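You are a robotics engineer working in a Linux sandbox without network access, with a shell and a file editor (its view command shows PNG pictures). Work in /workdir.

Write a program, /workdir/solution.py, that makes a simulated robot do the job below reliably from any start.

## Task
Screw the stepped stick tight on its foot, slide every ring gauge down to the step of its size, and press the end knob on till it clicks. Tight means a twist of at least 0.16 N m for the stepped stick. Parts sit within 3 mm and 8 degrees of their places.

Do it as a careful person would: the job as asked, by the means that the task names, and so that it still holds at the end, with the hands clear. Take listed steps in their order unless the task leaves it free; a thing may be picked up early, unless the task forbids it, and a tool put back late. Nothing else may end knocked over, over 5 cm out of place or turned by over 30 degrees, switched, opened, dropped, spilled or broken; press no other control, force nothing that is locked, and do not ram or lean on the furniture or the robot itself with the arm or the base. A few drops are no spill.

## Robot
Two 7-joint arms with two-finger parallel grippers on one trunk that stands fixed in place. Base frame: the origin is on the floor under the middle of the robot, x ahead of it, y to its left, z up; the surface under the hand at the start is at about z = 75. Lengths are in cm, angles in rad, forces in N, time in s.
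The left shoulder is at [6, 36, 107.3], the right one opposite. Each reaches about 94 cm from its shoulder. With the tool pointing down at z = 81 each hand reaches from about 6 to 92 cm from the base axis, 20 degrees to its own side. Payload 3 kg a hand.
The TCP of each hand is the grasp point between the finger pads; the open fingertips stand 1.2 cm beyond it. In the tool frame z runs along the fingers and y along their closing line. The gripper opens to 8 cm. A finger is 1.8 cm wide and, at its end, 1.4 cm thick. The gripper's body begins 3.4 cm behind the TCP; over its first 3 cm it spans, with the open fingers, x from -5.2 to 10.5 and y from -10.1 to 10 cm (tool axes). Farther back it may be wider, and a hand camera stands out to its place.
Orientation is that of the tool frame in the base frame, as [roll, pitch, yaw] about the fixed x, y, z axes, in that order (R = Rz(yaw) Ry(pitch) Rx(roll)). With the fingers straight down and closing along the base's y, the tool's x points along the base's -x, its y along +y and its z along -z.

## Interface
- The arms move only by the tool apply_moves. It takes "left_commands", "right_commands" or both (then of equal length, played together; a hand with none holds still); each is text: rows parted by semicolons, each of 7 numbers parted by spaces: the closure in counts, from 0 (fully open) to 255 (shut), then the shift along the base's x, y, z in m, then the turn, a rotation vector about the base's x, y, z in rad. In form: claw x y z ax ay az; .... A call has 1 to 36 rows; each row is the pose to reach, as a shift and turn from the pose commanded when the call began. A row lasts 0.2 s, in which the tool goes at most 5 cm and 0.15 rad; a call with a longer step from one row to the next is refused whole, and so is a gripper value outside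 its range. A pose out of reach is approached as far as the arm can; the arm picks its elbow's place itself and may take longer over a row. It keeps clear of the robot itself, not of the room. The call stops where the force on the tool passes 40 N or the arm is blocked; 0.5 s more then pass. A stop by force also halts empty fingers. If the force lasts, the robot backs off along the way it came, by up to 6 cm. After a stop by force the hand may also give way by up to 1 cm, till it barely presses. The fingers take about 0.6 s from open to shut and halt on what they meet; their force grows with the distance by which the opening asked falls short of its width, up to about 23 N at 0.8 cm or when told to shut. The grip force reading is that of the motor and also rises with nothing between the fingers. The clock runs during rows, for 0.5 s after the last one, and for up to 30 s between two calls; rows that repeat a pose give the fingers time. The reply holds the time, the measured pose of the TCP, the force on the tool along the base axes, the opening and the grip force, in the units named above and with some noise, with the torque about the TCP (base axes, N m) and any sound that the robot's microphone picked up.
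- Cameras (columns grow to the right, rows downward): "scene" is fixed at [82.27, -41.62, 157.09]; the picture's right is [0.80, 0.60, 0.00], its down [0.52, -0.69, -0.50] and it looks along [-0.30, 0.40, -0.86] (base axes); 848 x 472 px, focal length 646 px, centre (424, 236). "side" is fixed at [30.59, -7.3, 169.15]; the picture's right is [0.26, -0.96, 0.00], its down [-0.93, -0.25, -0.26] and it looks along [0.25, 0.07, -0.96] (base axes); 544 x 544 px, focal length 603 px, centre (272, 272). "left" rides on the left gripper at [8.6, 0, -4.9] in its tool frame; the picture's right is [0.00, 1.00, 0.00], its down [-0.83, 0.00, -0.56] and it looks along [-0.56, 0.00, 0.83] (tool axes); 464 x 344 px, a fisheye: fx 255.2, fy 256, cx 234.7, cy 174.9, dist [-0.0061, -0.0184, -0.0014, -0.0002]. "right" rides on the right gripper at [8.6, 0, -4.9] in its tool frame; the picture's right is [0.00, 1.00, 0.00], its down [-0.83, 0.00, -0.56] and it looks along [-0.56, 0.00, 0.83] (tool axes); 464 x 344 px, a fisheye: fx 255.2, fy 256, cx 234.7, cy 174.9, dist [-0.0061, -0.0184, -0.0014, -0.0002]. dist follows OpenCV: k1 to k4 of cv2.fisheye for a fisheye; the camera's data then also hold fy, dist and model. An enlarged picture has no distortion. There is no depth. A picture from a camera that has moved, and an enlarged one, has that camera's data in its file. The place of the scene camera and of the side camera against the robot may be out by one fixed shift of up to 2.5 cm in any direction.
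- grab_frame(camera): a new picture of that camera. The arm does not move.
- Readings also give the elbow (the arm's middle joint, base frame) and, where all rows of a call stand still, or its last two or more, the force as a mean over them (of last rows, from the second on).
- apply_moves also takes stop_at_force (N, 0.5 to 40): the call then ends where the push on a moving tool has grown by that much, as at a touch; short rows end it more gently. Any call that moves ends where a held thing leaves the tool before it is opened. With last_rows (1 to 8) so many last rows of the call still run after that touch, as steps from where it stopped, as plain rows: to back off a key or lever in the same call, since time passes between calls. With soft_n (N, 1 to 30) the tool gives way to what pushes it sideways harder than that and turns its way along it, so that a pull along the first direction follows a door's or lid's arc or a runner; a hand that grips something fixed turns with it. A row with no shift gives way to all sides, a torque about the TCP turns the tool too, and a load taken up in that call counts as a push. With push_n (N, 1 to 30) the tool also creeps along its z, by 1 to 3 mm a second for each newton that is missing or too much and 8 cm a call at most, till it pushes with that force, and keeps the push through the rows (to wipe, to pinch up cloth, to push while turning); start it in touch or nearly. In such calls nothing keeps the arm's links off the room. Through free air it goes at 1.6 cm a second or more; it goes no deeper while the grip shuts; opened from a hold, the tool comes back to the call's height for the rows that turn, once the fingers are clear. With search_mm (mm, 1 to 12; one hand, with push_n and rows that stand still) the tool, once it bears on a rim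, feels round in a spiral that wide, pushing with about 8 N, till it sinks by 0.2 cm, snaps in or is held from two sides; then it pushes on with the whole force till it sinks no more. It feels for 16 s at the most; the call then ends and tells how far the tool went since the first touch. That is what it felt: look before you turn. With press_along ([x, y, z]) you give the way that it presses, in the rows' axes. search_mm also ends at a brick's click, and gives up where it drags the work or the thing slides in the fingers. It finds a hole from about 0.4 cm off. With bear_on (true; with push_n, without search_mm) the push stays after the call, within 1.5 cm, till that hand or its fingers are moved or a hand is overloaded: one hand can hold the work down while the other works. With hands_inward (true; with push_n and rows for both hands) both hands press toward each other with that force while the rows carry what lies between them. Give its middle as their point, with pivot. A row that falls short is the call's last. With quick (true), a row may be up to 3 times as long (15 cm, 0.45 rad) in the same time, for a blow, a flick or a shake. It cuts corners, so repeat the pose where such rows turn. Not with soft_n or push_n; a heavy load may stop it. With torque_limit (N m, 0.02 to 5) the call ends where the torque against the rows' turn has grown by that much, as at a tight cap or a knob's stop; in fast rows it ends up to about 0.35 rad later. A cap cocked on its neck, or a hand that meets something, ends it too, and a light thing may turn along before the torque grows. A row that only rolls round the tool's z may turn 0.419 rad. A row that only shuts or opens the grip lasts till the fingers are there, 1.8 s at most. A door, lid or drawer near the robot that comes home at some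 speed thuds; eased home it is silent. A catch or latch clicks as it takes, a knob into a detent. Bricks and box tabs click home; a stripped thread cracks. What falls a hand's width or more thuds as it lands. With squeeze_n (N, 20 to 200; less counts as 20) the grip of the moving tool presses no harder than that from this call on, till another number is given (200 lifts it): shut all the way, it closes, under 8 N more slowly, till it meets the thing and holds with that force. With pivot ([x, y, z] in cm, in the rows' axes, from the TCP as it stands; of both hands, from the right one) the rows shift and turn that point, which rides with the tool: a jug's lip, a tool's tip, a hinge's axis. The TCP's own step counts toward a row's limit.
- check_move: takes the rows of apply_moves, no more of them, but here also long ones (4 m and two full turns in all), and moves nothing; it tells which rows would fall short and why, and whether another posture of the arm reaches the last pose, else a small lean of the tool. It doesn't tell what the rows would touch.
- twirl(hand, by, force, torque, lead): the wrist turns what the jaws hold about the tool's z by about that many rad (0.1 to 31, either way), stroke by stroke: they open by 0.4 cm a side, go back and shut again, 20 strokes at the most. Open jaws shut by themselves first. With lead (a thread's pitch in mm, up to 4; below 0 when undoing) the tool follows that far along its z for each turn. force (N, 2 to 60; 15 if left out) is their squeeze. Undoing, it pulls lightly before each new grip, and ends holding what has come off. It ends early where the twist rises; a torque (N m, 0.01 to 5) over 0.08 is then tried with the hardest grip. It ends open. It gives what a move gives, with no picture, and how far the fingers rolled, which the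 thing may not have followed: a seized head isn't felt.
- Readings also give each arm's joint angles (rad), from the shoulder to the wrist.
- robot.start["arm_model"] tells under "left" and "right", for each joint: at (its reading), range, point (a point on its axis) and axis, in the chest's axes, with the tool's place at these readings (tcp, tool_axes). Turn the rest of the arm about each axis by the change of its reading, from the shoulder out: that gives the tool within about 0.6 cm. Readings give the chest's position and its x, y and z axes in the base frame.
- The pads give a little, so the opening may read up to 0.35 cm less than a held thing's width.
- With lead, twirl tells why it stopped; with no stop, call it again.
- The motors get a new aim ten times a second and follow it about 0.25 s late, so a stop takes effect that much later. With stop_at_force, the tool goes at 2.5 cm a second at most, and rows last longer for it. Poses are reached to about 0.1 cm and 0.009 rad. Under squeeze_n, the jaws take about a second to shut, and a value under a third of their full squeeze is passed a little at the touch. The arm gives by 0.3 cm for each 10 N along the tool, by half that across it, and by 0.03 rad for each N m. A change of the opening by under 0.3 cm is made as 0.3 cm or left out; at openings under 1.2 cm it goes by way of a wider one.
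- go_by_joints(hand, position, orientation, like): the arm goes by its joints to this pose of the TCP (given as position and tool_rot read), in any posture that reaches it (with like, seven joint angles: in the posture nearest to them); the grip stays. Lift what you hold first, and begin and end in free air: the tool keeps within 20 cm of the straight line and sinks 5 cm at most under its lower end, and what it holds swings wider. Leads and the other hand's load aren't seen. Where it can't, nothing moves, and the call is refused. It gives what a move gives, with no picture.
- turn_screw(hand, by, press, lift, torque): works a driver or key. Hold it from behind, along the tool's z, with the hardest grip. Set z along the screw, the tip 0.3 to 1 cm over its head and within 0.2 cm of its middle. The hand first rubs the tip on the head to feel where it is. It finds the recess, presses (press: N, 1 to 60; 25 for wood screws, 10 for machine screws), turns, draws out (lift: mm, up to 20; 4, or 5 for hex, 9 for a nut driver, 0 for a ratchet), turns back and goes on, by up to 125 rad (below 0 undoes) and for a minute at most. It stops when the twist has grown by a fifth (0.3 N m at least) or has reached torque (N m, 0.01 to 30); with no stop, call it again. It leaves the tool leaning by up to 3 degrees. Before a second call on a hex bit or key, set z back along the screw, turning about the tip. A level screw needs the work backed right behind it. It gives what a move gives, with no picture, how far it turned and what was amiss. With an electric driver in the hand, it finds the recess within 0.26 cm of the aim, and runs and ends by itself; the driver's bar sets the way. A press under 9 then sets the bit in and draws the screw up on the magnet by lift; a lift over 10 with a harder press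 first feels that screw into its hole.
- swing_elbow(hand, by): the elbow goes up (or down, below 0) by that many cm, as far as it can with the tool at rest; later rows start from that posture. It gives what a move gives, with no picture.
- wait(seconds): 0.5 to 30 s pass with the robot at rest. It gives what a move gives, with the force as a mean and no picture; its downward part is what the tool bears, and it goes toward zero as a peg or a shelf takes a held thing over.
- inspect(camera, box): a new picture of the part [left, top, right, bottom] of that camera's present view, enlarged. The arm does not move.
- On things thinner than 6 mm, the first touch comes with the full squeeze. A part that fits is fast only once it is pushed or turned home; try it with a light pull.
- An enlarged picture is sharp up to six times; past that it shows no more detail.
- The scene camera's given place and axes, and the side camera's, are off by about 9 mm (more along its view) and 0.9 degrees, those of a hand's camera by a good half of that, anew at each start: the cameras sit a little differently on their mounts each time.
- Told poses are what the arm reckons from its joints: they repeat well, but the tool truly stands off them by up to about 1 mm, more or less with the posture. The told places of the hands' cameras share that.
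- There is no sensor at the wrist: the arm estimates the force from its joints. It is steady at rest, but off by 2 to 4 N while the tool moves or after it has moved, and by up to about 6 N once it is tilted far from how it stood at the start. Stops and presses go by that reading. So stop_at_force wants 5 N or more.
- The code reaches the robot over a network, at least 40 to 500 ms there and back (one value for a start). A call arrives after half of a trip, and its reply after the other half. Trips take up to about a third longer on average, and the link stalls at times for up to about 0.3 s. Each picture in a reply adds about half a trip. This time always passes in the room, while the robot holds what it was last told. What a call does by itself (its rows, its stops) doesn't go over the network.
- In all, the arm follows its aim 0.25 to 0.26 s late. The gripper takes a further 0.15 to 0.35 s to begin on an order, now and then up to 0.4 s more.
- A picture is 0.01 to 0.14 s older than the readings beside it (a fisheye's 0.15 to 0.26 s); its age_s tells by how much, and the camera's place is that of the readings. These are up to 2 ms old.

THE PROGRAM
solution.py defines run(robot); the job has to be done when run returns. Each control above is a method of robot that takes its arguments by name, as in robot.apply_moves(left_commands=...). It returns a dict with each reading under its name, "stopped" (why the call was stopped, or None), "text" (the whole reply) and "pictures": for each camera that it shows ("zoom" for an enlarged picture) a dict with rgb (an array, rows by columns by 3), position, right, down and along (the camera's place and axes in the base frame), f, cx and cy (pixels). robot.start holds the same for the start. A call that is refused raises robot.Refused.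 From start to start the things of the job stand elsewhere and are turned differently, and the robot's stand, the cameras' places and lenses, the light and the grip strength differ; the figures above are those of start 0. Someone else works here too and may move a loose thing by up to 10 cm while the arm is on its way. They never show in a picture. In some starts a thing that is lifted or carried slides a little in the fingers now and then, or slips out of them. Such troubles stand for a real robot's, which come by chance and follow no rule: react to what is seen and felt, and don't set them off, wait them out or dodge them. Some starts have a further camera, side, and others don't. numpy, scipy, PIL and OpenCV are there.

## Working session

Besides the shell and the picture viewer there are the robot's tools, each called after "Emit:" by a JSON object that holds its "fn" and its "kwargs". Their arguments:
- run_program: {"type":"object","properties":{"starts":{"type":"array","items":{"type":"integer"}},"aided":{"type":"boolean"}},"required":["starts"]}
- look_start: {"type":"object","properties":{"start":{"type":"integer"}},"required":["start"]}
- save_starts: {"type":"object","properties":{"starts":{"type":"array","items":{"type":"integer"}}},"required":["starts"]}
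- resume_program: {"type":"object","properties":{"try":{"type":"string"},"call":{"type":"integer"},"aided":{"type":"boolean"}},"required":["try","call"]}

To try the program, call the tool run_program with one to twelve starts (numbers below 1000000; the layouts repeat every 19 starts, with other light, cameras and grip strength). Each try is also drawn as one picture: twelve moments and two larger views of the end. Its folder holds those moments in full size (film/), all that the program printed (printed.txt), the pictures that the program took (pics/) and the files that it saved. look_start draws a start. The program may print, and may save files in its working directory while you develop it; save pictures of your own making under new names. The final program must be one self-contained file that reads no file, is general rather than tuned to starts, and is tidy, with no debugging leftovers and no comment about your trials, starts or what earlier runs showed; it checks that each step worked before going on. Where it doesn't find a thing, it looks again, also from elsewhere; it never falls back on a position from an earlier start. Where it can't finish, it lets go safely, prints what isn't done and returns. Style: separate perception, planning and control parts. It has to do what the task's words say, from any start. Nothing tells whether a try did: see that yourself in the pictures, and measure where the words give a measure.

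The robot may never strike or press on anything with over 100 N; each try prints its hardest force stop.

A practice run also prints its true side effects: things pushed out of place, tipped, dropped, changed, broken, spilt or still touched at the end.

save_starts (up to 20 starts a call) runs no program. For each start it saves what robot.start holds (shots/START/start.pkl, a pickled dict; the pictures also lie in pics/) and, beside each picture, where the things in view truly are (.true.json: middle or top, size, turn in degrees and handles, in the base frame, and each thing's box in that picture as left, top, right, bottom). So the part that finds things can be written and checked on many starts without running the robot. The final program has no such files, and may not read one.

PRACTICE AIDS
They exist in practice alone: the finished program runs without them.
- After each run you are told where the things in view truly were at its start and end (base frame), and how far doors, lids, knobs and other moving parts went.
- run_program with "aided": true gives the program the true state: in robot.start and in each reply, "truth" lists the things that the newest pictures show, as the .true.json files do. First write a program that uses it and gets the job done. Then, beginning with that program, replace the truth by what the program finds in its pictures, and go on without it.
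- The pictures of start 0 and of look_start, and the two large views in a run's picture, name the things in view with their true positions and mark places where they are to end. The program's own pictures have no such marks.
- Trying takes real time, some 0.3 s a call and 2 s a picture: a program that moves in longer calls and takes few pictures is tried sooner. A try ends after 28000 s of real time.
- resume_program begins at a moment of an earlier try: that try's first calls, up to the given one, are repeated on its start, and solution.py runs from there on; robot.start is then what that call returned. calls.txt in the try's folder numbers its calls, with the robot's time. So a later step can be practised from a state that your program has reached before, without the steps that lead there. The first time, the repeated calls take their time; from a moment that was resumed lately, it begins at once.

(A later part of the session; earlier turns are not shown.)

```bash
cd /workdir/dev; wc -l p[0-9]_*.py
```

```text
   15 p0_head.py
  169 p1_geom.py
  108 p2_parts.py
  177 p3_view.py
  102 p4_colour.py
  131 p5_fit.py
  236 p6_find.py
  112 p6_relief.py
  137 p6_scene.py
  276 p7_plan.py
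  131 p8_arm.py
  423 p9_job.py
 2017 total
```

Emit:
{"fn": "run_program", "kwargs": {"starts": [4,19], "aided": true}}

```text
start 4: the program ran to its end; ended at 766 s after 483 calls; force stops 0; side effects: none; picture: runs/023_start4/film.png
truly, at the start (base frame, cm): blue ring gauge middle [76.5, -25.4, 75.4], turned -108.0 degrees; orange ring gauge middle [72.9, 3.2, 75.4], turned -57.0 degrees; green ring gauge middle [56.3, -3.9, 75.4], turned -48.0 degrees; purple ring gauge middle [42.5, -16.4, 75.4], turned 128.0 degrees; yellow ring gauge middle [75.8, 12.6, 75.4], turned -158.0 degrees; red ring gauge middle [74.7, -6.8, 75.4], turned -106.0 degrees; teal ring gauge middle [76.5, -1.4, 75.4], turned 79.0 degrees; stepped stick middle [53.0, 5.0, 76.2], turned 111.0 degrees; end knob middle [59.0, 21.8, 75.9], turned -175.0 degrees; crucible carriage middle [55.0, 33.0, 75.9], turned -93.0 degrees; stick board middle [64.3, 14.2, 76.0], turned -87.0 degrees; crucible middle [64.6, 33.3, 76.8], turned -80.0 degrees; gauge board middle [63.5, -20.5, 75.8], turned -90.0 degrees; flask cradle middle [55.0, 41.5, 76.3], turned -86.0 degrees; plaster flask middle [64.5, 42.0, 78.3], turned -90.0 degrees; flask chock middle [64.5, 42.0, 76.2], turned -90.0 degrees
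truly, at the end (base frame, cm): blue ring gauge middle [81.9, -32.7, 75.4], turned -118.0 degrees; orange ring gauge middle [72.9, 3.2, 75.4], turned -57.0 degrees; green ring gauge middle [56.3, -3.9, 75.4], turned -48.0 degrees; purple ring gauge middle [42.5, -16.4, 75.4], turned 128.0 degrees; yellow ring gauge middle [75.8, 12.6, 75.4], turned -158.0 degrees; red ring gauge middle [74.7, -6.8, 75.4], turned -106.0 degrees; teal ring gauge middle [76.5, -1.4, 75.4], turned 79.0 degrees; stepped stick middle [65.5, -3.5, 83.6], turned -11.0 degrees; end knob middle [59.0, 21.8, 75.9], turned -175.0 degrees; flask cradle middle [55.0, 41.5, 76.3], turned -86.0 degrees; crucible carriage middle [55.0, 33.0, 75.9], turned -93.0 degrees
63 #244    height_on_stick p97 ('blue r', None)
  507 #294    read_scene p132 foot [65.53 -3.46 75.  ] blue [ 82.  -32.5  74.9] 0; oran [72.8  3.3 75.4] 0; gree [56.2 -3.8 75.5] 4; purp [ 42.5 -16.4  75.4] 0; yell [75.8 12.6 75.4] 0; red  [74.6 -6.7 75.4] 0; teal [76.6 -1.2 75.4] 0; end  [58.8 21.8 76.3] 0 MISSING []
  507 #294 slide_on_ring blue ring gauge
  507 #294 put_aside blue ring gauge
Setback: the hand has no room to take the blue ring gauge.
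  507 #294 recover 
  523 #297 survey 
  539 #303    height_on_stick p133 ('blue r', None)
  584 #351    read_scene p166 foot [65.53 -3.46 75.  ] blue [ 82.2 -32.6  74.8] 0; oran [72.9  3.3 75.7] 5; gree [56.3 -3.8 75.4] 0; purp [ 42.5 -16.4  75.4] 0; yell [75.6 12.6 75.4] 0; red  [74.7 -6.7 75.7] 4; teal [76.5 -1.3 75.4] 0; end  [58.8 21.9 76. ] 0 MISSING []
  584 #351 slide_on_ring blue ring gauge
  584 #351 put_aside blue ring gauge
Setback: the hand has no room to take the blue ring gauge.
  584 #351 recover 
  598 #354 survey 
  613 #360    height_on_stick p167 ('blue r', None)
Setback: the left arm finds no way.
  613 #360 recover 
  618 #363 survey 
  621 #367    height_on_stick p168 ('blue r', None)
  665 #417    read_scene p203 foot [65.53 -3.46 75.  ] blue [ 82.  -32.6  74.9] 0; oran [72.9  3.3 75.4] 0; gree [56.3 -3.8 75.4] 0; purp [ 42.4 -16.5  75.4] 0; yell [75.6 12.6 75.4] 0; red  [74.6 -6.7 75.6] 1; teal [76.5 -1.3 75.6] 7; end  [58.8 21.7 76.3] 0 MISSING []
  665 #417 slide_on_ring blue ring gauge
  665 #417 put_aside blue ring gauge
Setback: the hand has no room to take the blue ring gauge.
  665 #417 recover 
  680 #420 survey 
  695 #426    height_on_stick p204 ('blue r', None)
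  740 #473    read_scene p236 foot [65.53 -3.46 75.  ] blue [ 82.2 -32.6  74.8] 0; oran [72.9  3.3 75.4] 0; gree [56.3 -3.8 75.4] 0; purp [ 42.5 -16.4  75.4] 0; yell [75.6 12.7 75.4] 0; red  [74.6 -6.7 75.4] 0; teal [76.5 -1.3 75.4] 0; end  [58.8 21.9 76. ] 0 MISSING []
  740 #473 slide_on_ring blue ring gauge
  740 #473 put_aside blue ring gauge
Setback: the hand has no room to take the blue ring gauge.
  740 #473 recover 
  753 #476 recover 
Not done: sliding down the blue ring gauge, sliding down the orange ring gauge, sliding down the green ring gauge, sliding down the purple ring gauge, sliding down the yellow ring gauge, sliding down the red ring gauge, sliding down the teal ring gauge, putting on the end knob, pressing the end knob till it clicks.
  766 #483 END pics 237 cpu 93 elbow ymax 39 ymin -50 zmin 117

start 19: the program ran to its end; ended at 1446 s after 737 calls; force stops 0; side effects: none; picture: runs/023_start19/film.png
truly, at the start (base frame, cm): blue ring gauge middle [50.5, -13.8, 75.4], turned -95.0 degrees; orange ring gauge middle [49.8, 3.5, 75.4], turned -21.0 degrees; green ring gauge middle [73.9, -21.5, 75.4], turned -85.0 degrees; purple ring gauge middle [59.6, 3.8, 75.4], turned -52.0 degrees; yellow ring gauge middle [74.7, -12.7, 75.4], turned 111.0 degrees; red ring gauge middle [67.7, 1.1, 76.0], turned -16.0 degrees; teal ring gauge middle [57.2, -5.3, 75.4], turned 13.0 degrees; stepped stick middle [67.3, 21.9, 76.6], turned 115.0 degrees; end knob middle [72.0, 8.5, 75.9], turned 79.0 degrees; stick board middle [60.7, 15.8, 76.0], turned -90.0 degrees; crucible carriage middle [55.0, 33.0, 75.9], turned -93.0 degrees; gauge board middle [63.5, -20.5, 75.8], turned -90.0 degrees; crucible middle [64.6, 33.3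, 76.8], turned -80.0 degrees; flask cradle middle [55.0, 41.5, 76.3], turned -86.0 degrees; plaster flask middle [64.5, 42.0, 78.3], turned -90.0 degrees; flask chock middle [64.5, 42.0, 76.2], turned -90.0 degrees
truly, at the end (base frame, cm): blue ring gauge middle [65.5, -3.5, 78.9], turned -64.0 degrees; orange ring gauge middle [65.5, -3.5, 80.4], turned -42.0 degrees; green ring gauge middle [65.5, -3.5, 82.0], turned -59.0 degrees; purple ring gauge middle [65.5, -3.5, 83.6], turned -72.0 degrees; yellow ring gauge middle [65.5, -3.5, 85.2], turned 102.0 degrees; red ring gauge middle [65.5, -3.5, 86.8], turned -90.0 degrees; teal ring gauge middle [65.5, -3.5, 88.4], turned -47.0 degrees; stepped stick middle [65.5, -3.5, 83.6], turned 25.0 degrees; end knob middle [50.3, 10.4, 76.0], turned 53.0 degrees; flask cradle middle [55.0, 41.5, 76.3], turned -86.0 degrees; crucible carriage middle [55.0, 33.0, 75.9], turned -93.0 degrees
t 5.8 err[ 0.02 -0.04  0.15] tilt 6/0
  889 #456    take left h14 t38 c2.1 w1.66 z76.51
  896 #461    find_in_hand p149 teal r 0.73 moved[-0.14  0.13 -0.38] tilt 3.7 err[-0.19  0.06 -0.28] tilt 4/6
  896 #461    axis_as_seen p149 [-0.04 -0.01  0.  ]
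  899 #463      down 2.36 of 3.58 TOUCH F [ 0.  -0.1  1.5] over 1.30
  907 #468    height_on_stick p150 ('teal r', 0.03)
  907 #468 put_on_knob 
  914 #472    find_again p151 end kn 0.85 moved[-0.02 -0.05  0.  ] tilt 0.0 err[-0.06  0.01  0.05] tilt 0/0
  920 #475    take left h-20 t12 c0.5 w1.79 z76.41
  924 #478     apply_moves stopped in row 9 (left hand): the held thing left the tool; the commanded pose is now the measured one ['heard: thud']
Setback: the left arm was stopped: stopped in row 9 (left hand): the held thing left the tool; the commanded pose is now the measured one.
  924 #478 recover 
  928 #481 survey 
  946 #487    height_on_stick p152 ('end kn', 1.58)
  989 #512    read_scene p162 foot [65.46 -3.52 75.  ]  MISSING []
  989 #512 press_knob 
 1006 #516      down 3.04 of 3.20  F [ 0.5 -0.8  1.7] 
Setback: the knob does not click.
 1009 #518 recover 
 1013 #521 survey 
 1069 #551    read_scene p173 foot [65.46 -3.52 75.  ]  MISSING []
 1069 #551 press_knob 
 1084 #555      down 2.91 of 3.20  F [-1.1  0.8  5.1] 
Setback: the knob does not click.
 1088 #557 recover 
 1091 #560 survey 
Setback: the left arm finds no way.
 1107 #565 recover 
 1112 #568 survey 
 1160 #597    read_scene p185 foot [65.46 -3.52 75.  ]  MISSING []
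 1160 #597 press_knob 
 1174 #601      down 2.99 of 3.20  F [-0.2 -1.3  1.5] 
Setback: the knob does not click.
 1178 #603 recover 
 1182 #606 survey 
 1241 #636    read_scene p196 foot [65.46 -3.52 75.  ]  MISSING []
 1241 #636 press_knob 
 1256 #640      down 2.92 of 3.20  F [-3.7  0.4  7. ] 
Setback: the knob does not click.
 1259 #642 recover 
 1262 #645 survey 
Setback: the left arm finds no way.
 1278 #650 recover 
 1283 #653 survey 
 1331 #682    read_scene p208 foot [65.46 -3.52 75.  ]  MISSING []
 1331 #682 press_knob 
 1346 #686      down 3.05 of 3.20  F [-0.7 -2.4  1.9] 
Setback: the knob does not click.
 1349 #688 recover 
 1353 #691 survey 
 1412 #721    read_scene p219 foot [65.46 -3.52 75.  ]  MISSING []
 1412 #721 press_knob 
 1427 #725      down 2.90 of 3.20  F [-2.5 -0.5  7.7] 
Setback: the knob does not click.
 1430 #727 recover 
 1434 #730 recover 
Not done: pressing the end knob till it clicks.
 1446 #737 END pics 220 cpu 93 elbow ymax 42 ymin -50 zmin 102
```

```bash
cd /workdir/dev; head -62 ../runs/023_start4/printed.txt | cut -c1-230; echo; grep -v "read_scene" ../runs/023_start19/printed.txt | head -125 | cut -c1-170
```

```text
    0 #0 survey 
  116 #108    calibrate [(array([-0.06,  0.23,  0.95,  0.01, -0.01,  0.  ]), array([-0.07,  0.02,  0.  ])), (array([ 0.85, -0.28, -0.04, -0.02, -0.01,  0.01]), array([ 0.07, -0.02,  0.  ]))]
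  116 #108    read_scene p50 foot [65.53 -3.46 75.  ] step [53.1  5.  76.2] 96; blue [ 76.4 -25.2  75.4] 0; oran [72.9  3.3 75.4] 0; gree [56.3 -3.8 75.4] 0; purp [ 42.4 -16.4  75.4] 0; yell [75.6 12.7 75.4] 0; red  [74.6 -6.7 75.
  116 #108 mount_stick 
  143 #113    find_again p51 steppe 0.45 moved[-0.22 -0.23 -0.05] tilt 96.0 err[-0.03 -0.03 -0.05] tilt 96/96
  149 #116    take left h-31 t-96 c0.2 w1.09 z76.31
  160 #123    find_in_hand p53 steppe 0.69 moved[ 1.16 -0.29  0.19] tilt 4.9 err[0.04 0.11 0.1 ] tilt 5/5
  160 #123    axis_as_seen p53 [-0.02  0.01  0.  ]
  162 #127    find_in_hand p55 steppe 0.70 moved[ 0.04 -0.02 -0.02] tilt 0.2 err[-0.03  0.03  0.07] tilt 0/0
  162 #127    axis_as_seen p55 [-0.01 -0.01  0.  ]
  167 #129      down 1.74 of 2.31 TOUCH F [-0.6  0.5 -1.2] over 0.57
  169 #130 screw_stick 
  176 #134    stick_on_foot p56 0.5528665659202829
  184 #138      down 3.54 of 3.50  F [-0.5 -0.3  2.1] 
  246 #139     twirl None ['fingers rolled: 17.279', 'strokes: 7']
  307 #140     twirl None ['fingers rolled: 12.566', 'strokes: 7']
  316 #145    stick_on_foot p57 0.09539136651460467
  316 #145 tighten_collar 
  343 #159    has_turned p59 (np.True_, 0.49)
  354 #166    has_turned p60 (np.False_, 0.81)
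  354 #166 slide_on_ring blue ring gauge
  372 #173    find_again p61 blue r 0.00 moved[0. 0. 0.] tilt 0.0 err[-5.46  7.52  0.05] tilt 0/0
Setback: the blue ring gauge is not where it was.
  372 #173 recover 
  377 #176 survey 
  382 #180    height_on_stick p62 ('blue r', None)
  426 #228    read_scene p95 foot [65.53 -3.46 75.  ] blue [ 82.2 -32.6  74.8] 0; oran [72.9  3.3 75.7] 5; gree [56.3 -3.8 75.4] 0; purp [ 42.4 -16.4  75.4] 0; yell [75.6 12.7 75.4] 0; red  [74.6 -6.7 75.4] 0; teal [76.5 -1.2 75.4
  426 #228 slide_on_ring blue ring gauge
  426 #228 put_aside blue ring gauge
Setback: the hand has no room to take the blue ring gauge.
  426 #228 recover 
  439 #231 survey 
  455 #237    height_on_stick p96 ('blue r', None)
Setback: the left arm finds no way.
  455 #237 recover 
  459 #240 survey 
  463 #244    height_on_stick p97 ('blue r', None)
  507 #294    read_scene p132 foot [65.53 -3.46 75.  ] blue [ 82.  -32.5  74.9] 0; oran [72.8  3.3 75.4] 0; gree [56.2 -3.8 75.5] 4; purp [ 42.5 -16.4  75.4] 0; yell [75.8 12.6 75.4] 0; red  [74.6 -6.7 75.4] 0; teal [76.6 -1.2 75.
  507 #294 slide_on_ring blue ring gauge
  507 #294 put_aside blue ring gauge
Setback: the hand has no room to take the blue ring gauge.
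  507 #294 recover 
  523 #297 survey 
  539 #303    height_on_stick p133 ('blue r', None)
  584 #351    read_scene p166 foot [65.53 -3.46 75.  ] blue [ 82.2 -32.6  74.8] 0; oran [72.9  3.3 75.7] 5; gree [56.3 -3.8 75.4] 0; purp [ 42.5 -16.4  75.4] 0; yell [75.6 12.6 75.4] 0; red  [74.7 -6.7 75.7] 4; teal [76.5 -1.3 75.
  584 #351 slide_on_ring blue ring gauge
  584 #351 put_aside blue ring gauge
Setback: the hand has no room to take the blue ring gauge.
  584 #351 recover 
  598 #354 survey 
  613 #360    height_on_stick p167 ('blue r', None)
Setback: the left arm finds no way.
  613 #360 recover 
  618 #363 survey 
  621 #367    height_on_stick p168 ('blue r', None)
  665 #417    read_scene p203 foot [65.53 -3.46 75.  ] blue [ 82.  -32.6  74.9] 0; oran [72.9  3.3 75.4] 0; gree [56.3 -3.8 75.4] 0; purp [ 42.4 -16.5  75.4] 0; yell [75.6 12.6 75.4] 0; red  [74.6 -6.7 75.6] 1; teal [76.5 -1.3 75.
  665 #417 slide_on_ring blue ring gauge
  665 #417 put_aside blue ring gauge
Setback: the hand has no room to take the blue ring gauge.
  665 #417 recover 
  680 #420 survey 
  695 #426    height_on_stick p204 ('blue r', None)

    0 #0 survey 
  126 #106    calibrate [(array([ 0.01, -0.29, -0.37, -0.  , -0.  , -0.01]), array([-0.03, -0.06,  0.  ])), (array([-0.05,  0.02,  0.51, -0.01, -0.01,  0.  ]), array([0.0
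  126 #106 mount_stick 
  126 #106 put_aside red ring gauge
  148 #110    find_again p49 red ri 0.76 moved[-0.03 -0.05  0.02] tilt 46.0 err[0.02 0.02 0.04] tilt 46/46
  154 #113    take left h-100 t-12 c3.0 w1.87 z77.23
  162 #117      down 2.01 of 2.00  F [-0.3  0.   2.5] over -11.24
  165 #120    find_again p50 red ri 0.93 moved[-0.03  0.11  0.  ] tilt 0.0 err[-0.01 -0.05  0.05] tilt 0/0
  165 #120 mount_stick 
  178 #125    find_again p51 steppe 0.54 moved[ 0.01 -0.    0.  ] tilt 90.0 err[-0.07 -0.02  0.05] tilt 90/91
  184 #128    take left h24 t-90 c0.2 w1.09 z77.35
  196 #135    find_in_hand p53 steppe 0.71 moved[ 0.2  -0.03 -0.18] tilt 1.6 err[ 0.01 -0.    0.01] tilt 2/2
  196 #135    axis_as_seen p53 [0.03 0.02 0.  ]
  199 #139    find_in_hand p55 steppe 0.71 moved[ 0.02 -0.   -0.03] tilt 0.3 err[-0.01  0.03  0.03] tilt 0/0
  199 #139    axis_as_seen p55 [0.04 0.03 0.  ]
  204 #141      down 1.71 of 2.29 TOUCH F [ 0.6 -2.2 -0.7] over 0.58
  206 #142 screw_stick 
  213 #146    stick_on_foot p56 0.5625098756177067
  222 #150      down 3.51 of 3.50  F [ 1.4 -0.4  1.2] 
  284 #151     twirl None ['fingers rolled: 17.279', 'strokes: 7']
  344 #152     twirl None ['fingers rolled: 15.708', 'strokes: 6']
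  354 #157    stick_on_foot p57 0.04364760624686426
  354 #157 tighten_collar 
  383 #171    has_turned p59 (np.True_, 0.37)
Setback: the fingers shut to 4.0 cm instead of 3.4 cm.
  389 #172 recover 
  395 #175 survey 
  402 #179    stick_on_foot p60 0.027286656740812987
  441 #224 screw_stick 
  457 #228    stick_on_foot p93 -0.041446181014890726
  466 #232      down 3.45 of 3.50  F [ 1.8 -0.2 -1. ] 
  478 #233     twirl None ['fingers rolled: 4.084', 'strokes: 2']
  505 #234     twirl None ['fingers rolled: 4.084', 'strokes: 3']
  518 #240    stick_on_foot p94 -0.04527159954976412
  518 #240 tighten_collar 
  560 #258    has_turned p96 (np.False_, 0.97)
  560 #258 slide_on_ring blue ring gauge
  579 #265    find_again p97 blue r 0.60 moved[0.08 0.   0.  ] tilt 0.0 err[-0.05 -0.04  0.05] tilt 0/0
  584 #268    take right h-30 t38 c1.5 w2.86 z76.50
  590 #273    find_in_hand p98 blue r 0.68 moved[-0.19 -0.09 -0.17] tilt 1.6 err[-0.1   0.02 -0.23] tilt 2/0
  590 #273    axis_as_seen p98 [ 0.02 -0.01  0.  ]
  598 #275      down 11.76 of 11.70  F [-0.1 -0.7 -0.2] over 1.58
  606 #280    height_on_stick p99 ('blue r', -0.22)
  606 #280 slide_on_ring orange ring gauge
  629 #289    find_again p100 orange 0.75 moved[ 0.1 -0.   0. ] tilt 0.0 err[-0.04  0.02  0.05] tilt 0/0
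  634 #292    take left h10 t38 c1.7 w2.68 z76.53
  640 #297    find_in_hand p101 orange 0.63 moved[-0.17  0.08 -0.33] tilt 1.8 err[-0.19  0.03 -0.28] tilt 2/0
  640 #297    axis_as_seen p101 [0.01 0.01 0.  ]
  647 #299      down 8.91 of 11.65 TOUCH F [-0.2  0.1  1.6] over 2.82
  655 #304    height_on_stick p102 ('orange', 0.23)
  655 #304 slide_on_ring green ring gauge
  677 #313    find_again p103 green  0.92 moved[-0.12  0.02  0.  ] tilt 0.0 err[ 0.03 -0.05  0.05] tilt 0/0
  683 #316    take right h-10 t32 c1.7 w2.42 z76.46
  690 #321    find_in_hand p104 green  0.73 moved[-0.17 -0.08 -0.54] tilt 3.0 err[-0.18  0.   -0.18] tilt 3/0
  690 #321    axis_as_seen p104 [0.   0.01 0.  ]
  697 #323      down 8.73 of 8.97  F [-1.7 -0.2  2.2] over 1.34
  705 #328    height_on_stick p105 ('green ', 0.23)
  705 #328 slide_on_ring purple ring gauge
Setback: the right arm finds no way.
  705 #328 recover 
  710 #331 survey 
  714 #335    height_on_stick p106 ('purple', None)
Setback: the right arm finds no way.
  714 #335 recover 
  719 #338 survey 
  723 #342    height_on_stick p107 ('purple', None)
Setback: the right arm finds no way.
  723 #342 recover 
  728 #345 survey 
  732 #349    height_on_stick p108 ('purple', None)
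  771 #392 slide_on_ring purple ring gauge
  786 #396    find_again p139 purple 0.78 moved[ 0.12 -0.04 -0.  ] tilt 1.8 err[-0.04 -0.03  0.13] tilt 2/0
  791 #399    take left h1 t34 c1.4 w2.26 z76.56
  798 #404    find_in_hand p140 purple 0.67 moved[-0.16  0.13 -0.34] tilt 0.9 err[-0.12 -0.   -0.24] tilt 1/2
  798 #404    axis_as_seen p140 [-0.02 -0.01  0.  ]
  804 #406      down 7.23 of 7.28  F [0.6 1.9 5.3] over 1.27
  811 #411    height_on_stick p141 ('purple', 0.13)
  811 #411 slide_on_ring yellow ring gauge
  821 #415    find_again p142 yellow 0.80 moved[ 0.01 -0.08  0.  ] tilt 0.0 err[-0.1   0.01  0.05] tilt 0/0
  827 #418    take left h-10 t32 c3.0 w2.08 z76.56
  833 #423    find_in_hand p143 yellow 0.73 moved[-0.16  0.02 -0.18] tilt 2.8 err[-0.21  0.09 -0.23] tilt 3/0
  833 #423    axis_as_seen p143 [-0.02  0.02  0.  ]
  838 #425      down 5.49 of 6.77 TOUCH F [ 0.4  0.8 -2.2] over 1.36
  846 #430    height_on_stick p144 ('yellow', 0.03)
  846 #430 slide_on_ring red ring gauge
  853 #434    find_again p145 red ri 0.64 moved[ 0.03 -0.02 -0.  ] tilt 8.1 err[-0.06 -0.02  0.17] tilt 8/0
  858 #437    take left h8 t40 c1.6 w1.85 z76.60
  864 #442    find_in_hand p146 red ri 0.66 moved[-0.07  0.1  -0.36] tilt 5.6 err[-0.11  0.09 -0.29] tilt 6/8
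  864 #442    axis_as_seen p146 [-0.01  0.02  0.  ]
  869 #444      down 4.00 of 5.23 TOUCH F [0.  1.3 1.2] over 1.31
  877 #449    height_on_stick p147 ('red ri', 0.08)
  877 #449 slide_on_ring teal ring gauge
  884 #453    find_again p148 teal r 0.61 moved[ 0.1  -0.03 -0.  ] tilt 5.8 err[ 0.02 -0.04  0.15] tilt 6/0
  889 #456    take left h14 t38 c2.1 w1.66 z76.51
  896 #461    find_in_hand p149 teal r 0.73 moved[-0.14  0.13 -0.38] tilt 3.7 err[-0.19  0.06 -0.28] tilt 4/6
  896 #461    axis_as_seen p149 [-0.04 -0.01  0.  ]
  899 #463      down 2.36 of 3.58 TOUCH F [ 0.  -0.1  1.5] over 1.30
  907 #468    height_on_stick p150 ('teal r', 0.03)
  907 #468 put_on_knob 
  914 #472    find_again p151 end kn 0.85 moved[-0.02 -0.05  0.  ] tilt 0.0 err[-0.06  0.01  0.05] tilt 0/0
  920 #475    take left h-20 t12 c0.5 w1.79 z76.41
  924 #478     apply_moves stopped in row 9 (left hand): the held thing left the tool; the commanded pose is now the measured one ['heard: thud']
Setback: the left arm was stopped: stopped in row 9 (left hand): the held thing left the tool; the commanded pose is now the measured one.
  924 #478 recover 
  928 #481 survey 
  946 #487    height_on_stick p152 ('end kn', 1.58)
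  989 #512 press_knob 
 1006 #516      down 3.04 of 3.20  F [ 0.5 -0.8  1.7] 
Setback: the knob does not click.
 1009 #518 recover 
 1013 #521 survey 
 1069 #551 press_knob 
 1084 #555      down 2.91 of 3.20  F [-1.1  0.8  5.1] 
Setback: the knob does not click.
 1088 #557 recover 
 1091 #560 survey 
Setback: the left arm finds no way.
 1107 #565 recover 
 1112 #568 survey 
 1160 #597 press_knob 
 1174 #601      down 2.99 of 3.20  F [-0.2 -1.3  1.5] 
Setback: the knob does not click.
 1178 #603 recover 
 1182 #606 survey 
 1241 #636 press_knob 
```

```bash
cd /workdir/dev; wc -l p*.py wrap.py; cat build.sh; cat p0_head.py p1_geom.py p2_parts.py p3_view.py
```

```text
   15 p0_head.py
  169 p1_geom.py
  108 p2_parts.py
  177 p3_view.py
  102 p4_colour.py
  131 p5_fit.py
  236 p6_find.py
  112 p6_relief.py
  137 p6_scene.py
  276 p7_plan.py
  131 p8_arm.py
  423 p9_job.py
   68 wrap.py
 2085 total
#!/bin/sh
cd /workdir/dev
cat p0_head.py p1_geom.py p2_parts.py p3_view.py p4_colour.py p5_fit.py p6_find.py p6_relief.py p6_scene.py p7_plan.py p8_arm.py p9_job.py > final.py
cat final.py "$@" > ../solution.py
python3 -c "import runpy; runpy.run_path('/workdir/solution.py')" && wc -l final.py
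"""Assemble the gauge stand: screw on the stepped stick, slide the ring gauges down, press on the end knob.

The file has these parts: geometry, what is known of the parts and the gripper, perception, planning,
control, and the job itself. Lengths are in cm and angles in rad unless a name says otherwise.
"""
import contextlib
import functools
import itertools
from dataclasses import dataclass, field, replace

import cv2
import numpy as np
from scipy import ndimage
from scipy.spatial.transform import Rotation


# ======================================================================================================
# Geometry
# ======================================================================================================

UP = np.array([0.0, 0.0, 1.0])
FINGERS_DOWN = np.diag([1.0, -1.0, -1.0])
STRETCHED_ELBOW = 0.55


def unit(v):
    v = np.asarray(v, float)
    return v / np.maximum(np.linalg.norm(v, axis=-1, keepdims=True), 1e-12)


def turn(vector):
    """Rotation matrix of a rotation vector."""
    return Rotation.from_rotvec(np.asarray(vector, float)).as_matrix()


def turn_vector(matrix):
    return Rotation.from_matrix(matrix).as_rotvec()


def turn_onto(a, b):
    """Shortest rotation that takes direction a onto direction b."""
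    normal = np.cross(a, b)
    if np.linalg.norm(normal) < 1e-9:
        normal = across(a)[0]
    return turn(unit(normal) * angle_between(a, b))


def angle_between(a, b):
    return float(np.arctan2(np.linalg.norm(np.cross(a, b)), np.dot(a, b)))


def across(axis):
    """Two unit vectors square to the axis; the first is level."""
    first = np.cross(UP, axis)
    first = unit(first) if np.linalg.norm(first) > 1e-6 else np.array([1.0, 0.0, 0.0])
    return first, np.cross(axis, first)


def wrap(angle):
    return (angle + np.pi) % (2 * np.pi) - np.pi


def level(heading):
    return np.array([np.cos(heading), np.sin(heading), 0.0])


def tool_axes(heading, tilt):
    """Fingers down, camera toward the heading, then tilted so that the camera's side rises."""
    return turn(np.multiply.outer(heading, UP)) @ FINGERS_DOWN @ turn(np.multiply.outer(tilt, [0.0, 1.0, 0.0]))


def all_pairs(first, second):
    """Every combination of two lists of degrees, as two arrays in rad."""
    return np.radians(np.array(list(itertools.product(first, second)), float).T)


@dataclass(frozen=True)
class Pose:
    p: np.ndarray
    R: np.ndarray

    def to_world(self, points):
        return np.asarray(points) @ self.R.T + self.p

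    def to_local(self, points):
        return (np.asarray(points) - self.p) @ self.R

    def shifted(self, shift):
        return Pose(self.p + shift, self.R)

    def swing_and_twist(self):
        """The tool's lean from straight down (a level rotation vector) and its heading before that lean."""
        lean = turn_onto(-UP, self.R[:, 2])
        x = lean.T @ self.R[:, 0]
        return turn_vector(lean), float(np.arctan2(x[1], x[0]))


def poses_between(start, goal, laps=0, step=4.0, step_angle=0.13):
    """Evenly spaced poses after start up to goal; laps adds whole turns about the upright."""
    swing0, twist0 = start.swing_and_twist()
    swing1, twist1 = goal.swing_and_twist()
    twist = wrap(twist1 - twist0) + 2 * np.pi * laps
    angle = np.linalg.norm(swing1 - swing0) + abs(twist)
    count = int(max(1, np.ceil(np.linalg.norm(goal.p - start.p) / step), np.ceil(angle / step_angle)))
    share = np.arange(1, count + 1)[:, None] / count
    axes = turn(swing0 + share * (swing1 - swing0)) @ turn((twist0 + share * twist) * UP) @ FINGERS_DOWN
    return [Pose(p, R) for p, R in zip(start.p + share * (goal.p - start.p), axes)]


class Kinematics:
    """One arm's joints, worked for many postures at a time."""

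    def __init__(self, model, chest_position, chest_axes):
        chest = Pose(np.array(chest_position, float), np.array(chest_axes, float).T)
        self.rest = np.array(model["at"], float)
        self.low, self.high = np.array(model["range"], float).T
        self.points = chest.to_world(model["point"])
        self.axes = unit(np.array(model["axis"], float) @ chest.R.T)
        axes = Rotation.from_matrix(chest.R @ np.array(model["tool_axes"], float).T).as_matrix()
        self.tool = Pose(chest.to_world(model["tcp"]), axes)
        self.shoulder = self.points[0]
        self.cross = np.array([np.cross(axis, np.eye(3)).T for axis in self.axes])

    def forward(self, joints):
        """For N postures: the TCP, the tool's axes, and each joint's point and axis."""
        delta = np.atleast_2d(joints) - self.rest
        R = np.broadcast_to(np.eye(3), (len(delta), 3, 3))
        shift = np.zeros((len(delta), 3))
        points, axes = np.empty((2, len(delta), 7, 3))
        for j, (point, axis, K) in enumerate(zip(self.points, self.axes, self.cross)):
            points[:, j], axes[:, j] = R @ point + shift, R @ axis
            angle = delta[:, j, None, None]
            R = R @ (np.eye(3) + np.sin(angle) * K + (1 - np.cos(angle)) * (K @ K))
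            shift = points[:, j] - R @ point
        return R @ self.tool.p + shift, R @ self.tool.R, points, axes

    def solve(self, positions, rotations, seeds, rounds=12):
        """Postures near the seeds for N poses, and whether each is reached."""
        joints = np.array(np.broadcast_to(seeds, (len(positions), 7)))
        for _ in range(rounds + 1):
            tcp, R, points, axes = self.forward(joints)
            miss = np.hstack([(positions - tcp) / 30, turn_vector(rotations @ R.transpose(0, 2, 1))])
            size = np.linalg.norm(miss, axis=1)
            if size.max() < 1e-3:
                break
            J = np.concatenate([np.cross(axes, tcp[:, None] - points) / 30, axes], axis=2)
            gain = np.linalg.solve(J.transpose(0, 2, 1) @ J + 2e-3 * np.eye(6), miss[..., None])
            step = (J @ gain)[..., 0]
            step *= np.minimum(1, 0.5 / np.maximum(np.abs(step).max(axis=1, keepdims=True), 1e-9))
            joints = np.clip(joints + step, self.low + 0.02, self.high - 0.02)
            joints[:, 3] = np.maximum(joints[:, 3], STRETCHED_ELBOW)
        return joints, size < 4e-3

    def slack(self, joints):
        """How far each posture is from a joint's end or a stretched elbow."""
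        room = np.minimum(joints - self.low, self.high - joints).min(axis=-1)
        return np.minimum(room, joints[..., 3] - STRETCHED_ELBOW)

    def elbow_up(self, positions, rotations):
        """Postures with the elbow up for N poses, and whether each is reached."""
        wrist = positions - 20 * rotations[:, :, 2] - self.shoulder
        bearing = np.arctan2(wrist[:, 1], wrist[:, 0])
        seeds = np.tile([0.0, 0.5, 0.0, 1.7, 0.0, 1.1, 0.0], (len(positions), 1))
        seeds[:, 0] = bearing * np.sign(self.axes[0, 2])
        _, R, _, axes = self.forward(seeds)
        lean = np.cross(R[:, :, 2], rotations[:, :, 2])
        cosine = np.sum(R[:, :, 2] * rotations[:, :, 2], axis=1)
        R = turn(unit(lean) * np.arccos(np.clip(cosine, -1, 1))[:, None]) @ R
        roll = np.arctan2(np.sum(R[:, :, 1] * rotations[:, :, 0], axis=1),
                          np.sum(R[:, :, 0] * rotations[:, :, 0], axis=1))
        middle = (self.low[6] + self.high[6]) / 2
        seeds[:, 6] = middle + wrap(roll * np.sign(self.axes[6] @ self.tool.R[:, 2]) - middle)
        return self.solve(positions, rotations, seeds, rounds=20)

    def along(self, joints, path):
        """The postures along a path of poses, or None if the arm can't follow it."""
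        postures = []
        for pose in path:
            joints, reached = self.solve(pose.p[None], pose.R[None], joints, rounds=6)
            if not reached[0]:
                return None
            postures.append(joints[0])
        return np.array(postures)


# ======================================================================================================
# What is known of the parts and the gripper
# ======================================================================================================

class Shape:
    """A turned shape, given by its profile as (height, radius) from its lower end.

    bore is the radius of a hole right through, grip the stretch of heights that the pads are to take,
    and seat the height on the stick at which its lower end belongs."""

    def __init__(self, name, profile, bore=0.0, grip=None, seat=None):
        self.name, self.bore, self.grip, self.seat = name, bore, grip, seat
        self.profile = np.array(profile, float)
        self.slabs = np.array([(a[0], b[0], a[1], b[1]) for a, b in zip(profile, profile[1:]) if b[0] > a[0]])
        self.length = self.profile[-1, 0]
        self.radius = self.profile[:, 1].max()
        self.surface = self.points_apart(0.13)
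        self.sparse_surface = self.points_apart(0.6)

    def radius_at(self, height):
        return float(np.interp(height, *self.profile.T))

    def height_at(self, radii):
        """How high the shape reaches at these distances from its axis."""
        heights = np.linspace(self.length, 0, 300)
        reach = np.maximum.accumulate(np.interp(heights, *self.profile.T))
        return np.append(heights, 0.0)[np.searchsorted(reach, radii)]

    def points_apart(self, spacing):
        corners = np.vstack([(0, self.bore), self.profile, (self.length, self.bore)])
        line = np.vstack([np.linspace(a, b, int(np.linalg.norm(b - a) / spacing) + 2)[1:]
                          for a, b in zip(corners, corners[1:])])
        return np.vstack([circle(radius, int(6.3 * radius / spacing) + 3) + UP * z for z, radius in line])


def circle(radius, count):
    angle = np.linspace(0, 2 * np.pi, count, endpoint=False)
    return radius * np.stack([np.cos(angle), np.sin(angle), 0 * angle], axis=1)


TABLE = 75.0
COLLAR, STEP, STEP_COUNT, RING_HEIGHT = 1.8, 1.6, 7, 0.9
BOSS_TOP, STUD_TOP, THREAD_PITCH_MM = 1.6, 2.7, 1.25
BOARD_TOP, PEG_RADIUS = 1.0, 0.45
LEAFLET_TOP, LEAFLET_SLOPE = 27.0, 1.38

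# The two wooden boards: their sides, the top of their pegs, and where pegs may stand whichever way round they lie.
BOARDS = [((16, 16), 1.6, [(x, y) for x in (-5.5, 0, 5.5) for y in (-5.5, 0, 5.5) if x or y]
           + [(-2.75, 0), (2.75, 0), (0, -2.75), (0, 2.75)]),
          ((8, 14), 2.0, [(0, -3.5), (0, 3.5)])]


def stick_profile():
    profile = [(0, 1.62), (0.08, 1.7), (COLLAR - 0.08, 1.7), (COLLAR, 1.62), (COLLAR, 1.165)]
    for k in range(STEP_COUNT):
        top, radius = COLLAR + STEP * (k + 1), 1.165 - 0.1 * k
        profile += [(top - 0.1, radius), (top, radius - 0.1)]
    return profile + [(13.0, 0.35), (13.8, 0.35), (13.9, 0.25)]


FOOT = Shape("foot", [(0, 4.8), (0.65, 4.8), (0.8, 4.65), (0.8, 2.1), (BOSS_TOP - 0.1, 2.1), (BOSS_TOP, 2.0),
                      (BOSS_TOP, 0.4), (STUD_TOP, 0.4)])
STICK = Shape("stepped stick", stick_profile(), grip=(11.9, 12.9), seat=0.0)
STICK_BALANCE = (3.9, 4.9)
KNOB = Shape("end knob", [(0, 0.95), (1.45, 0.95), (1.6, 0.85), (1.68, 0.68), (1.85, 0.3), (1.9, 0.1)],
             grip=(0.8, 1.45), seat=13.0)
RINGS = [Shape(f"{colour} ring gauge", [(0, 1.5 - 0.1 * k), (RING_HEIGHT, 1.5 - 0.1 * k)], bore=1.2 - 0.1 * k,
               grip=(0.0, RING_HEIGHT), seat=COLLAR + STEP * k)
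         for k, colour in enumerate(["blue", "orange", "green", "purple", "yellow", "red", "teal"])]
LOOSE = [STICK, *RINGS, KNOB]


def hull_points(sections, spacing):
    """Points on the skin of a body whose sections are rectangles (z, x from, x to, y from, y to)."""
    sections = np.array(sections, float)
    layers = np.vstack([np.linspace(a, b, int(np.abs(b - a).max() / spacing) + 2)
                        for a, b in zip(sections, sections[1:])])
    points = []
    for k, (z, x0, x1, y0, y1) in enumerate(layers):
        xs, ys = (np.linspace(a, b, 2 * int(abs(b - a) / spacing / 2 + 0.9) + 1) for a, b in ((x0, x1), (y0, y1)))
        points += [(x, y, z) for x in xs for y in ys if k == 0 or x in (x0, x1) or y in (y0, y1)]
    return np.unique(np.array(points), axis=0)


HAND_BODY = np.vstack([
    hull_points([(-3.4, -1.3, 1.3, -10, 10), (-4.7, -1.9, 1.9, -10, 10), (-8, -2.6, 2.6, -10, 10),
                 (-10, -3.1, 3.1, -10, 10)], 1.0),                                          # housing
    hull_points([(-3.8, -5.2, -2.8, -1.8, 1.8), (-7.6, -5.2, -2.8, -1.8, 1.8)], 0.7),       # box at its back
    hull_points([(-3.3, 8.6, 9.3, -1.5, 1.5), (-5.3, 6.8, 10.6, -1.5, 1.5), (-7.3, 8, 8.8, -1.5, 1.5)], 0.7),
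    hull_points([(-5.9, 7.4, 8.6, -0.6, 0.6), (-9.6, 2.0, 3.2, -0.6, 0.6)], 0.6),           # camera and its stalk
    *(circle(5.5, 30) - UP * depth for depth in np.arange(11.0, 28.0, 1.5))])               # wrist


@functools.lru_cache(maxsize=None)
def finger_points(opening, shut_to=None):
    """Points on both fingers at an opening, and on the way they go when they shut to a narrower one."""
    inner, outer = (shut_to or opening) / 2, opening / 2
    one = hull_points([(1.2, -0.7, 0.7, inner, outer + 1.4), (1.0, -0.9, 0.9, inner, outer + 1.4),
                       (-0.6, -0.9, 0.9, inner, outer + 1.5), (-2.0, -1.0, 1.0, inner + 1.0, outer + 2.6),
                       (-3.4, -1.0, 1.0, inner + 1.0, outer + 2.6)], 0.45)
    return np.vstack([one, one * (1, -1, 1)])


def on_pads(points):
    """Which points (tool frame) lie well within the pads, seen along the closing line."""
    x, z = np.abs(points[..., 0]), np.abs(points[..., 2] - 0.3)
    return (x < 0.78) & (z < 0.78) & (x + z < 1.4)

# ======================================================================================================
# Perception: pictures and parts
# ======================================================================================================

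class Mount:
    """How a camera truly sits against its told place, and the colour cast of its pictures.

    offset is what the arm that carries it must add to its told positions to agree with the other arm."""

    def __init__(self):
        self.error = np.zeros(6)
        self.offset = np.zeros(3)
        self.cast = np.zeros(2)

    def correct(self, told, extra=0.0):
        error = self.error + extra
        return Pose(told.to_world(error[:3]) + self.offset, told.R @ turn(error[3:]))


def camera_pose(picture):
    axes = np.array([picture["right"], picture["down"], picture["along"]], float).T
    return Pose(np.array(picture["position"], float), Rotation.from_matrix(axes).as_matrix())


class View:
    """A picture without distortion, and its camera."""

    def __init__(self, rgb, told, focal, centre, mount):
        self.rgb, self.told, self.focal, self.mount = rgb, told, focal, mount
        self.centre = np.array(centre, float) - 0.5
        self.size = np.array(rgb.shape[1::-1])
        self.maps = {}

    @property
    def pose(self):
        return self.mount.correct(self.told)

    def project(self, points, pose=None):
        local = (pose or self.pose).to_local(points)
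        flat, depth = local[..., :2], local[..., 2:]
        return np.where(depth > 0.5, flat / np.maximum(depth, 0.5), 50.0) * self.focal + self.centre

    def rays(self, pixels):
        image = (np.asarray(pixels, float) - self.centre) / self.focal
        return unit(np.concatenate([image, np.ones(image.shape[:-1] + (1,))], axis=-1)) @ self.pose.R.T

    def at_height(self, pixels, z):
        rays, eye = self.rays(pixels), self.pose.p
        return eye + rays * ((z - eye[2]) / np.minimum(rays[..., 2:], -1e-3))

    def inside(self, pixels, border=0):
        return np.all((pixels >= border) & (pixels <= self.size - 1 - border), axis=-1)

    def scale_at(self, point):
        """Pixels to the cm at a point."""
        return self.focal / self.pose.to_local(point)[2]


def once_per_view(make):
    """Keep the map that a function makes of a view with that view."""
    @functools.wraps(make)
    def kept(view, *arguments):
        if (make, arguments) not in view.maps:
            view.maps[make, arguments] = make(view, *arguments)
        return view.maps[make, arguments]
    return kept


def sample(image, pixels):
    """The image's values at any array of pixel places."""
    pixels = np.asarray(pixels, np.float32)
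    flat = pixels.reshape(-1, 2)
    padded = np.resize(flat, (-(-len(flat) // 1024), 1024, 2))
    values = cv2.remap(image, padded, None, cv2.INTER_LINEAR, borderMode=cv2.BORDER_REPLICATE)
    return values.reshape((-1,) + image.shape[2:])[:len(flat)].reshape(pixels.shape[:-1] + image.shape[2:])


@dataclass(frozen=True)
class Part:
    """A turned part at a place: its shape, the middle of its lower end and its axis."""
    shape: Shape
    origin: np.ndarray
    axis: np.ndarray

    @classmethod
    def around(cls, shape, middle, axis):
        return cls(shape, middle - axis * shape.length / 2, axis)

    def at(self, height):
        return self.origin + height * self.axis

    @property
    def middle(self):
        return self.at(self.shape.length / 2)

    @property
    def tilt(self):
        return angle_between(self.axis, UP)

    @property
    def lies(self):
        return self.tilt > 0.6

    @property
    def frame(self):
        return Pose(self.origin, np.array([*across(self.axis), self.axis]).T)

    def flipped(self):
        return Part.around(self.shape, self.middle, -self.axis)

    def moved(self, change):
        """Shifted by the first three numbers and leaned about its middle by the last two."""
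        return Part.around(self.shape, self.middle + change[:3], unit(self.axis + change[3:] @ across(self.axis)))

    def seen_from(self, pose):
        return Part(self.shape, pose.to_local(self.origin), self.axis @ pose.R)

    def carried_by(self, pose):
        return Part(self.shape, pose.to_world(self.origin), pose.R @ self.axis)

    def hit_by(self, starts, rays):
        """Which of the rays meet the part."""
        frame = self.frame
        starts, rays = frame.to_local(starts)[..., None, :], (rays @ frame.R)[..., None, :]
        z, dz = starts[..., 2], np.where(np.abs(rays[..., 2]) < 1e-6, 1e-6, rays[..., 2])
        a, b, c = (np.sum((u * v)[..., :2], axis=-1) for u, v in ((rays, rays), (rays, starts), (starts, starts)))
        low, high, r_low, r_high = self.shape.slabs.T
        enter, leave = np.maximum(np.sort([(low - z) / dz, (high - z) / dz], axis=0), 0)
        slope = (r_high - r_low) / (high - low)
        r, dr = r_low + slope * (z - low), slope * dz
        A, B, C = a - dr ** 2, b - r * dr, c - r ** 2
        nearest = np.clip(-B / np.where(np.abs(A) < 1e-9, 1e-9, A), enter, leave)
        within = np.any([(A * t + 2 * B) * t + C < 0 for t in (enter, leave, nearest)], axis=0)
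        beside_bore = np.any([(a * t + 2 * b) * t + c > self.shape.bore ** 2 for t in (enter, leave)], axis=0)
        return np.any(within & beside_bore & (leave > enter), axis=-1)

    def rim_points(self, rims, spacing):
        """Points on rims, the rim's direction at each, and the direction that leads off the material."""
        frame = self.frame
        circles = [circle(1.0, int(np.clip(6.3 * radius / spacing, 16, 120))) @ frame.R.T for _, radius in rims]
        points = np.vstack([self.at(z) + radius * out for (z, radius), out in zip(rims, circles)])
        off = np.vstack([out * (-1 if radius == self.shape.bore else 1) for (_, radius), out in zip(rims, circles)])
        return points, np.cross(self.axis, off), off

    def silhouette(self, eye, spacing=0.12):
        """Points of the part's outline as seen from the eye, and the outward direction at each."""
        start = eye - self.origin
        height = start @ self.axis
        distance = max(np.linalg.norm(start - height * self.axis), 1e-6)
        toward = unit(start - height * self.axis)
        holes = [(0, self.shape.bore), (self.shape.length, self.shape.bore)] if self.shape.bore else []
        points, tangents, _ = ([rows] for rows in self.rim_points([*self.shape.profile, *holes], spacing))
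        for low, high, r_low, r_high in self.shape.slabs:
            slope = (r_high - r_low) / (high - low)
            cosine = (r_low + slope * (height - low)) / distance
            count = int((high - low) * distance / np.linalg.norm(start) / spacing)
            if abs(cosine) < 1 and count:
                z = low + (high - low) * (np.arange(count)[:, None] + 0.5) / count
                for sign in (1, -1):
                    out = cosine * toward + sign * np.sqrt(1 - cosine ** 2) * np.cross(self.axis, toward)
                    points.append(self.origin + z * self.axis + (r_low + slope * (z - low)) * out)
                    tangents.append(np.tile(self.axis + slope * out, (count, 1)))
        points, tangents = np.vstack(points), np.vstack(tangents)
        normals = unit(np.cross(points - eye, tangents))
        ahead, behind = (self.hit_by(eye, unit(points + nudge * normals - eye)) for nudge in (0.004, -0.004))
        normals[ahead] *= -1
        return points[ahead != behind], normals[ahead != behind]

    def visible_rims(self, eye, rims, spacing=0.12):
        """The points of these rims that the eye sees, and the direction off the material at each."""
        points, tangents, off = self.rim_points(rims, spacing)
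        back = unit(eye - points)
        normals = unit(np.cross(back, tangents))
        normals *= np.sign(np.sum(normals * off, axis=1))[:, None]
        seen = ~self.hit_by(points + 0.01 * back + 0.005 * off, back)
        return points[seen], normals[seen]
```

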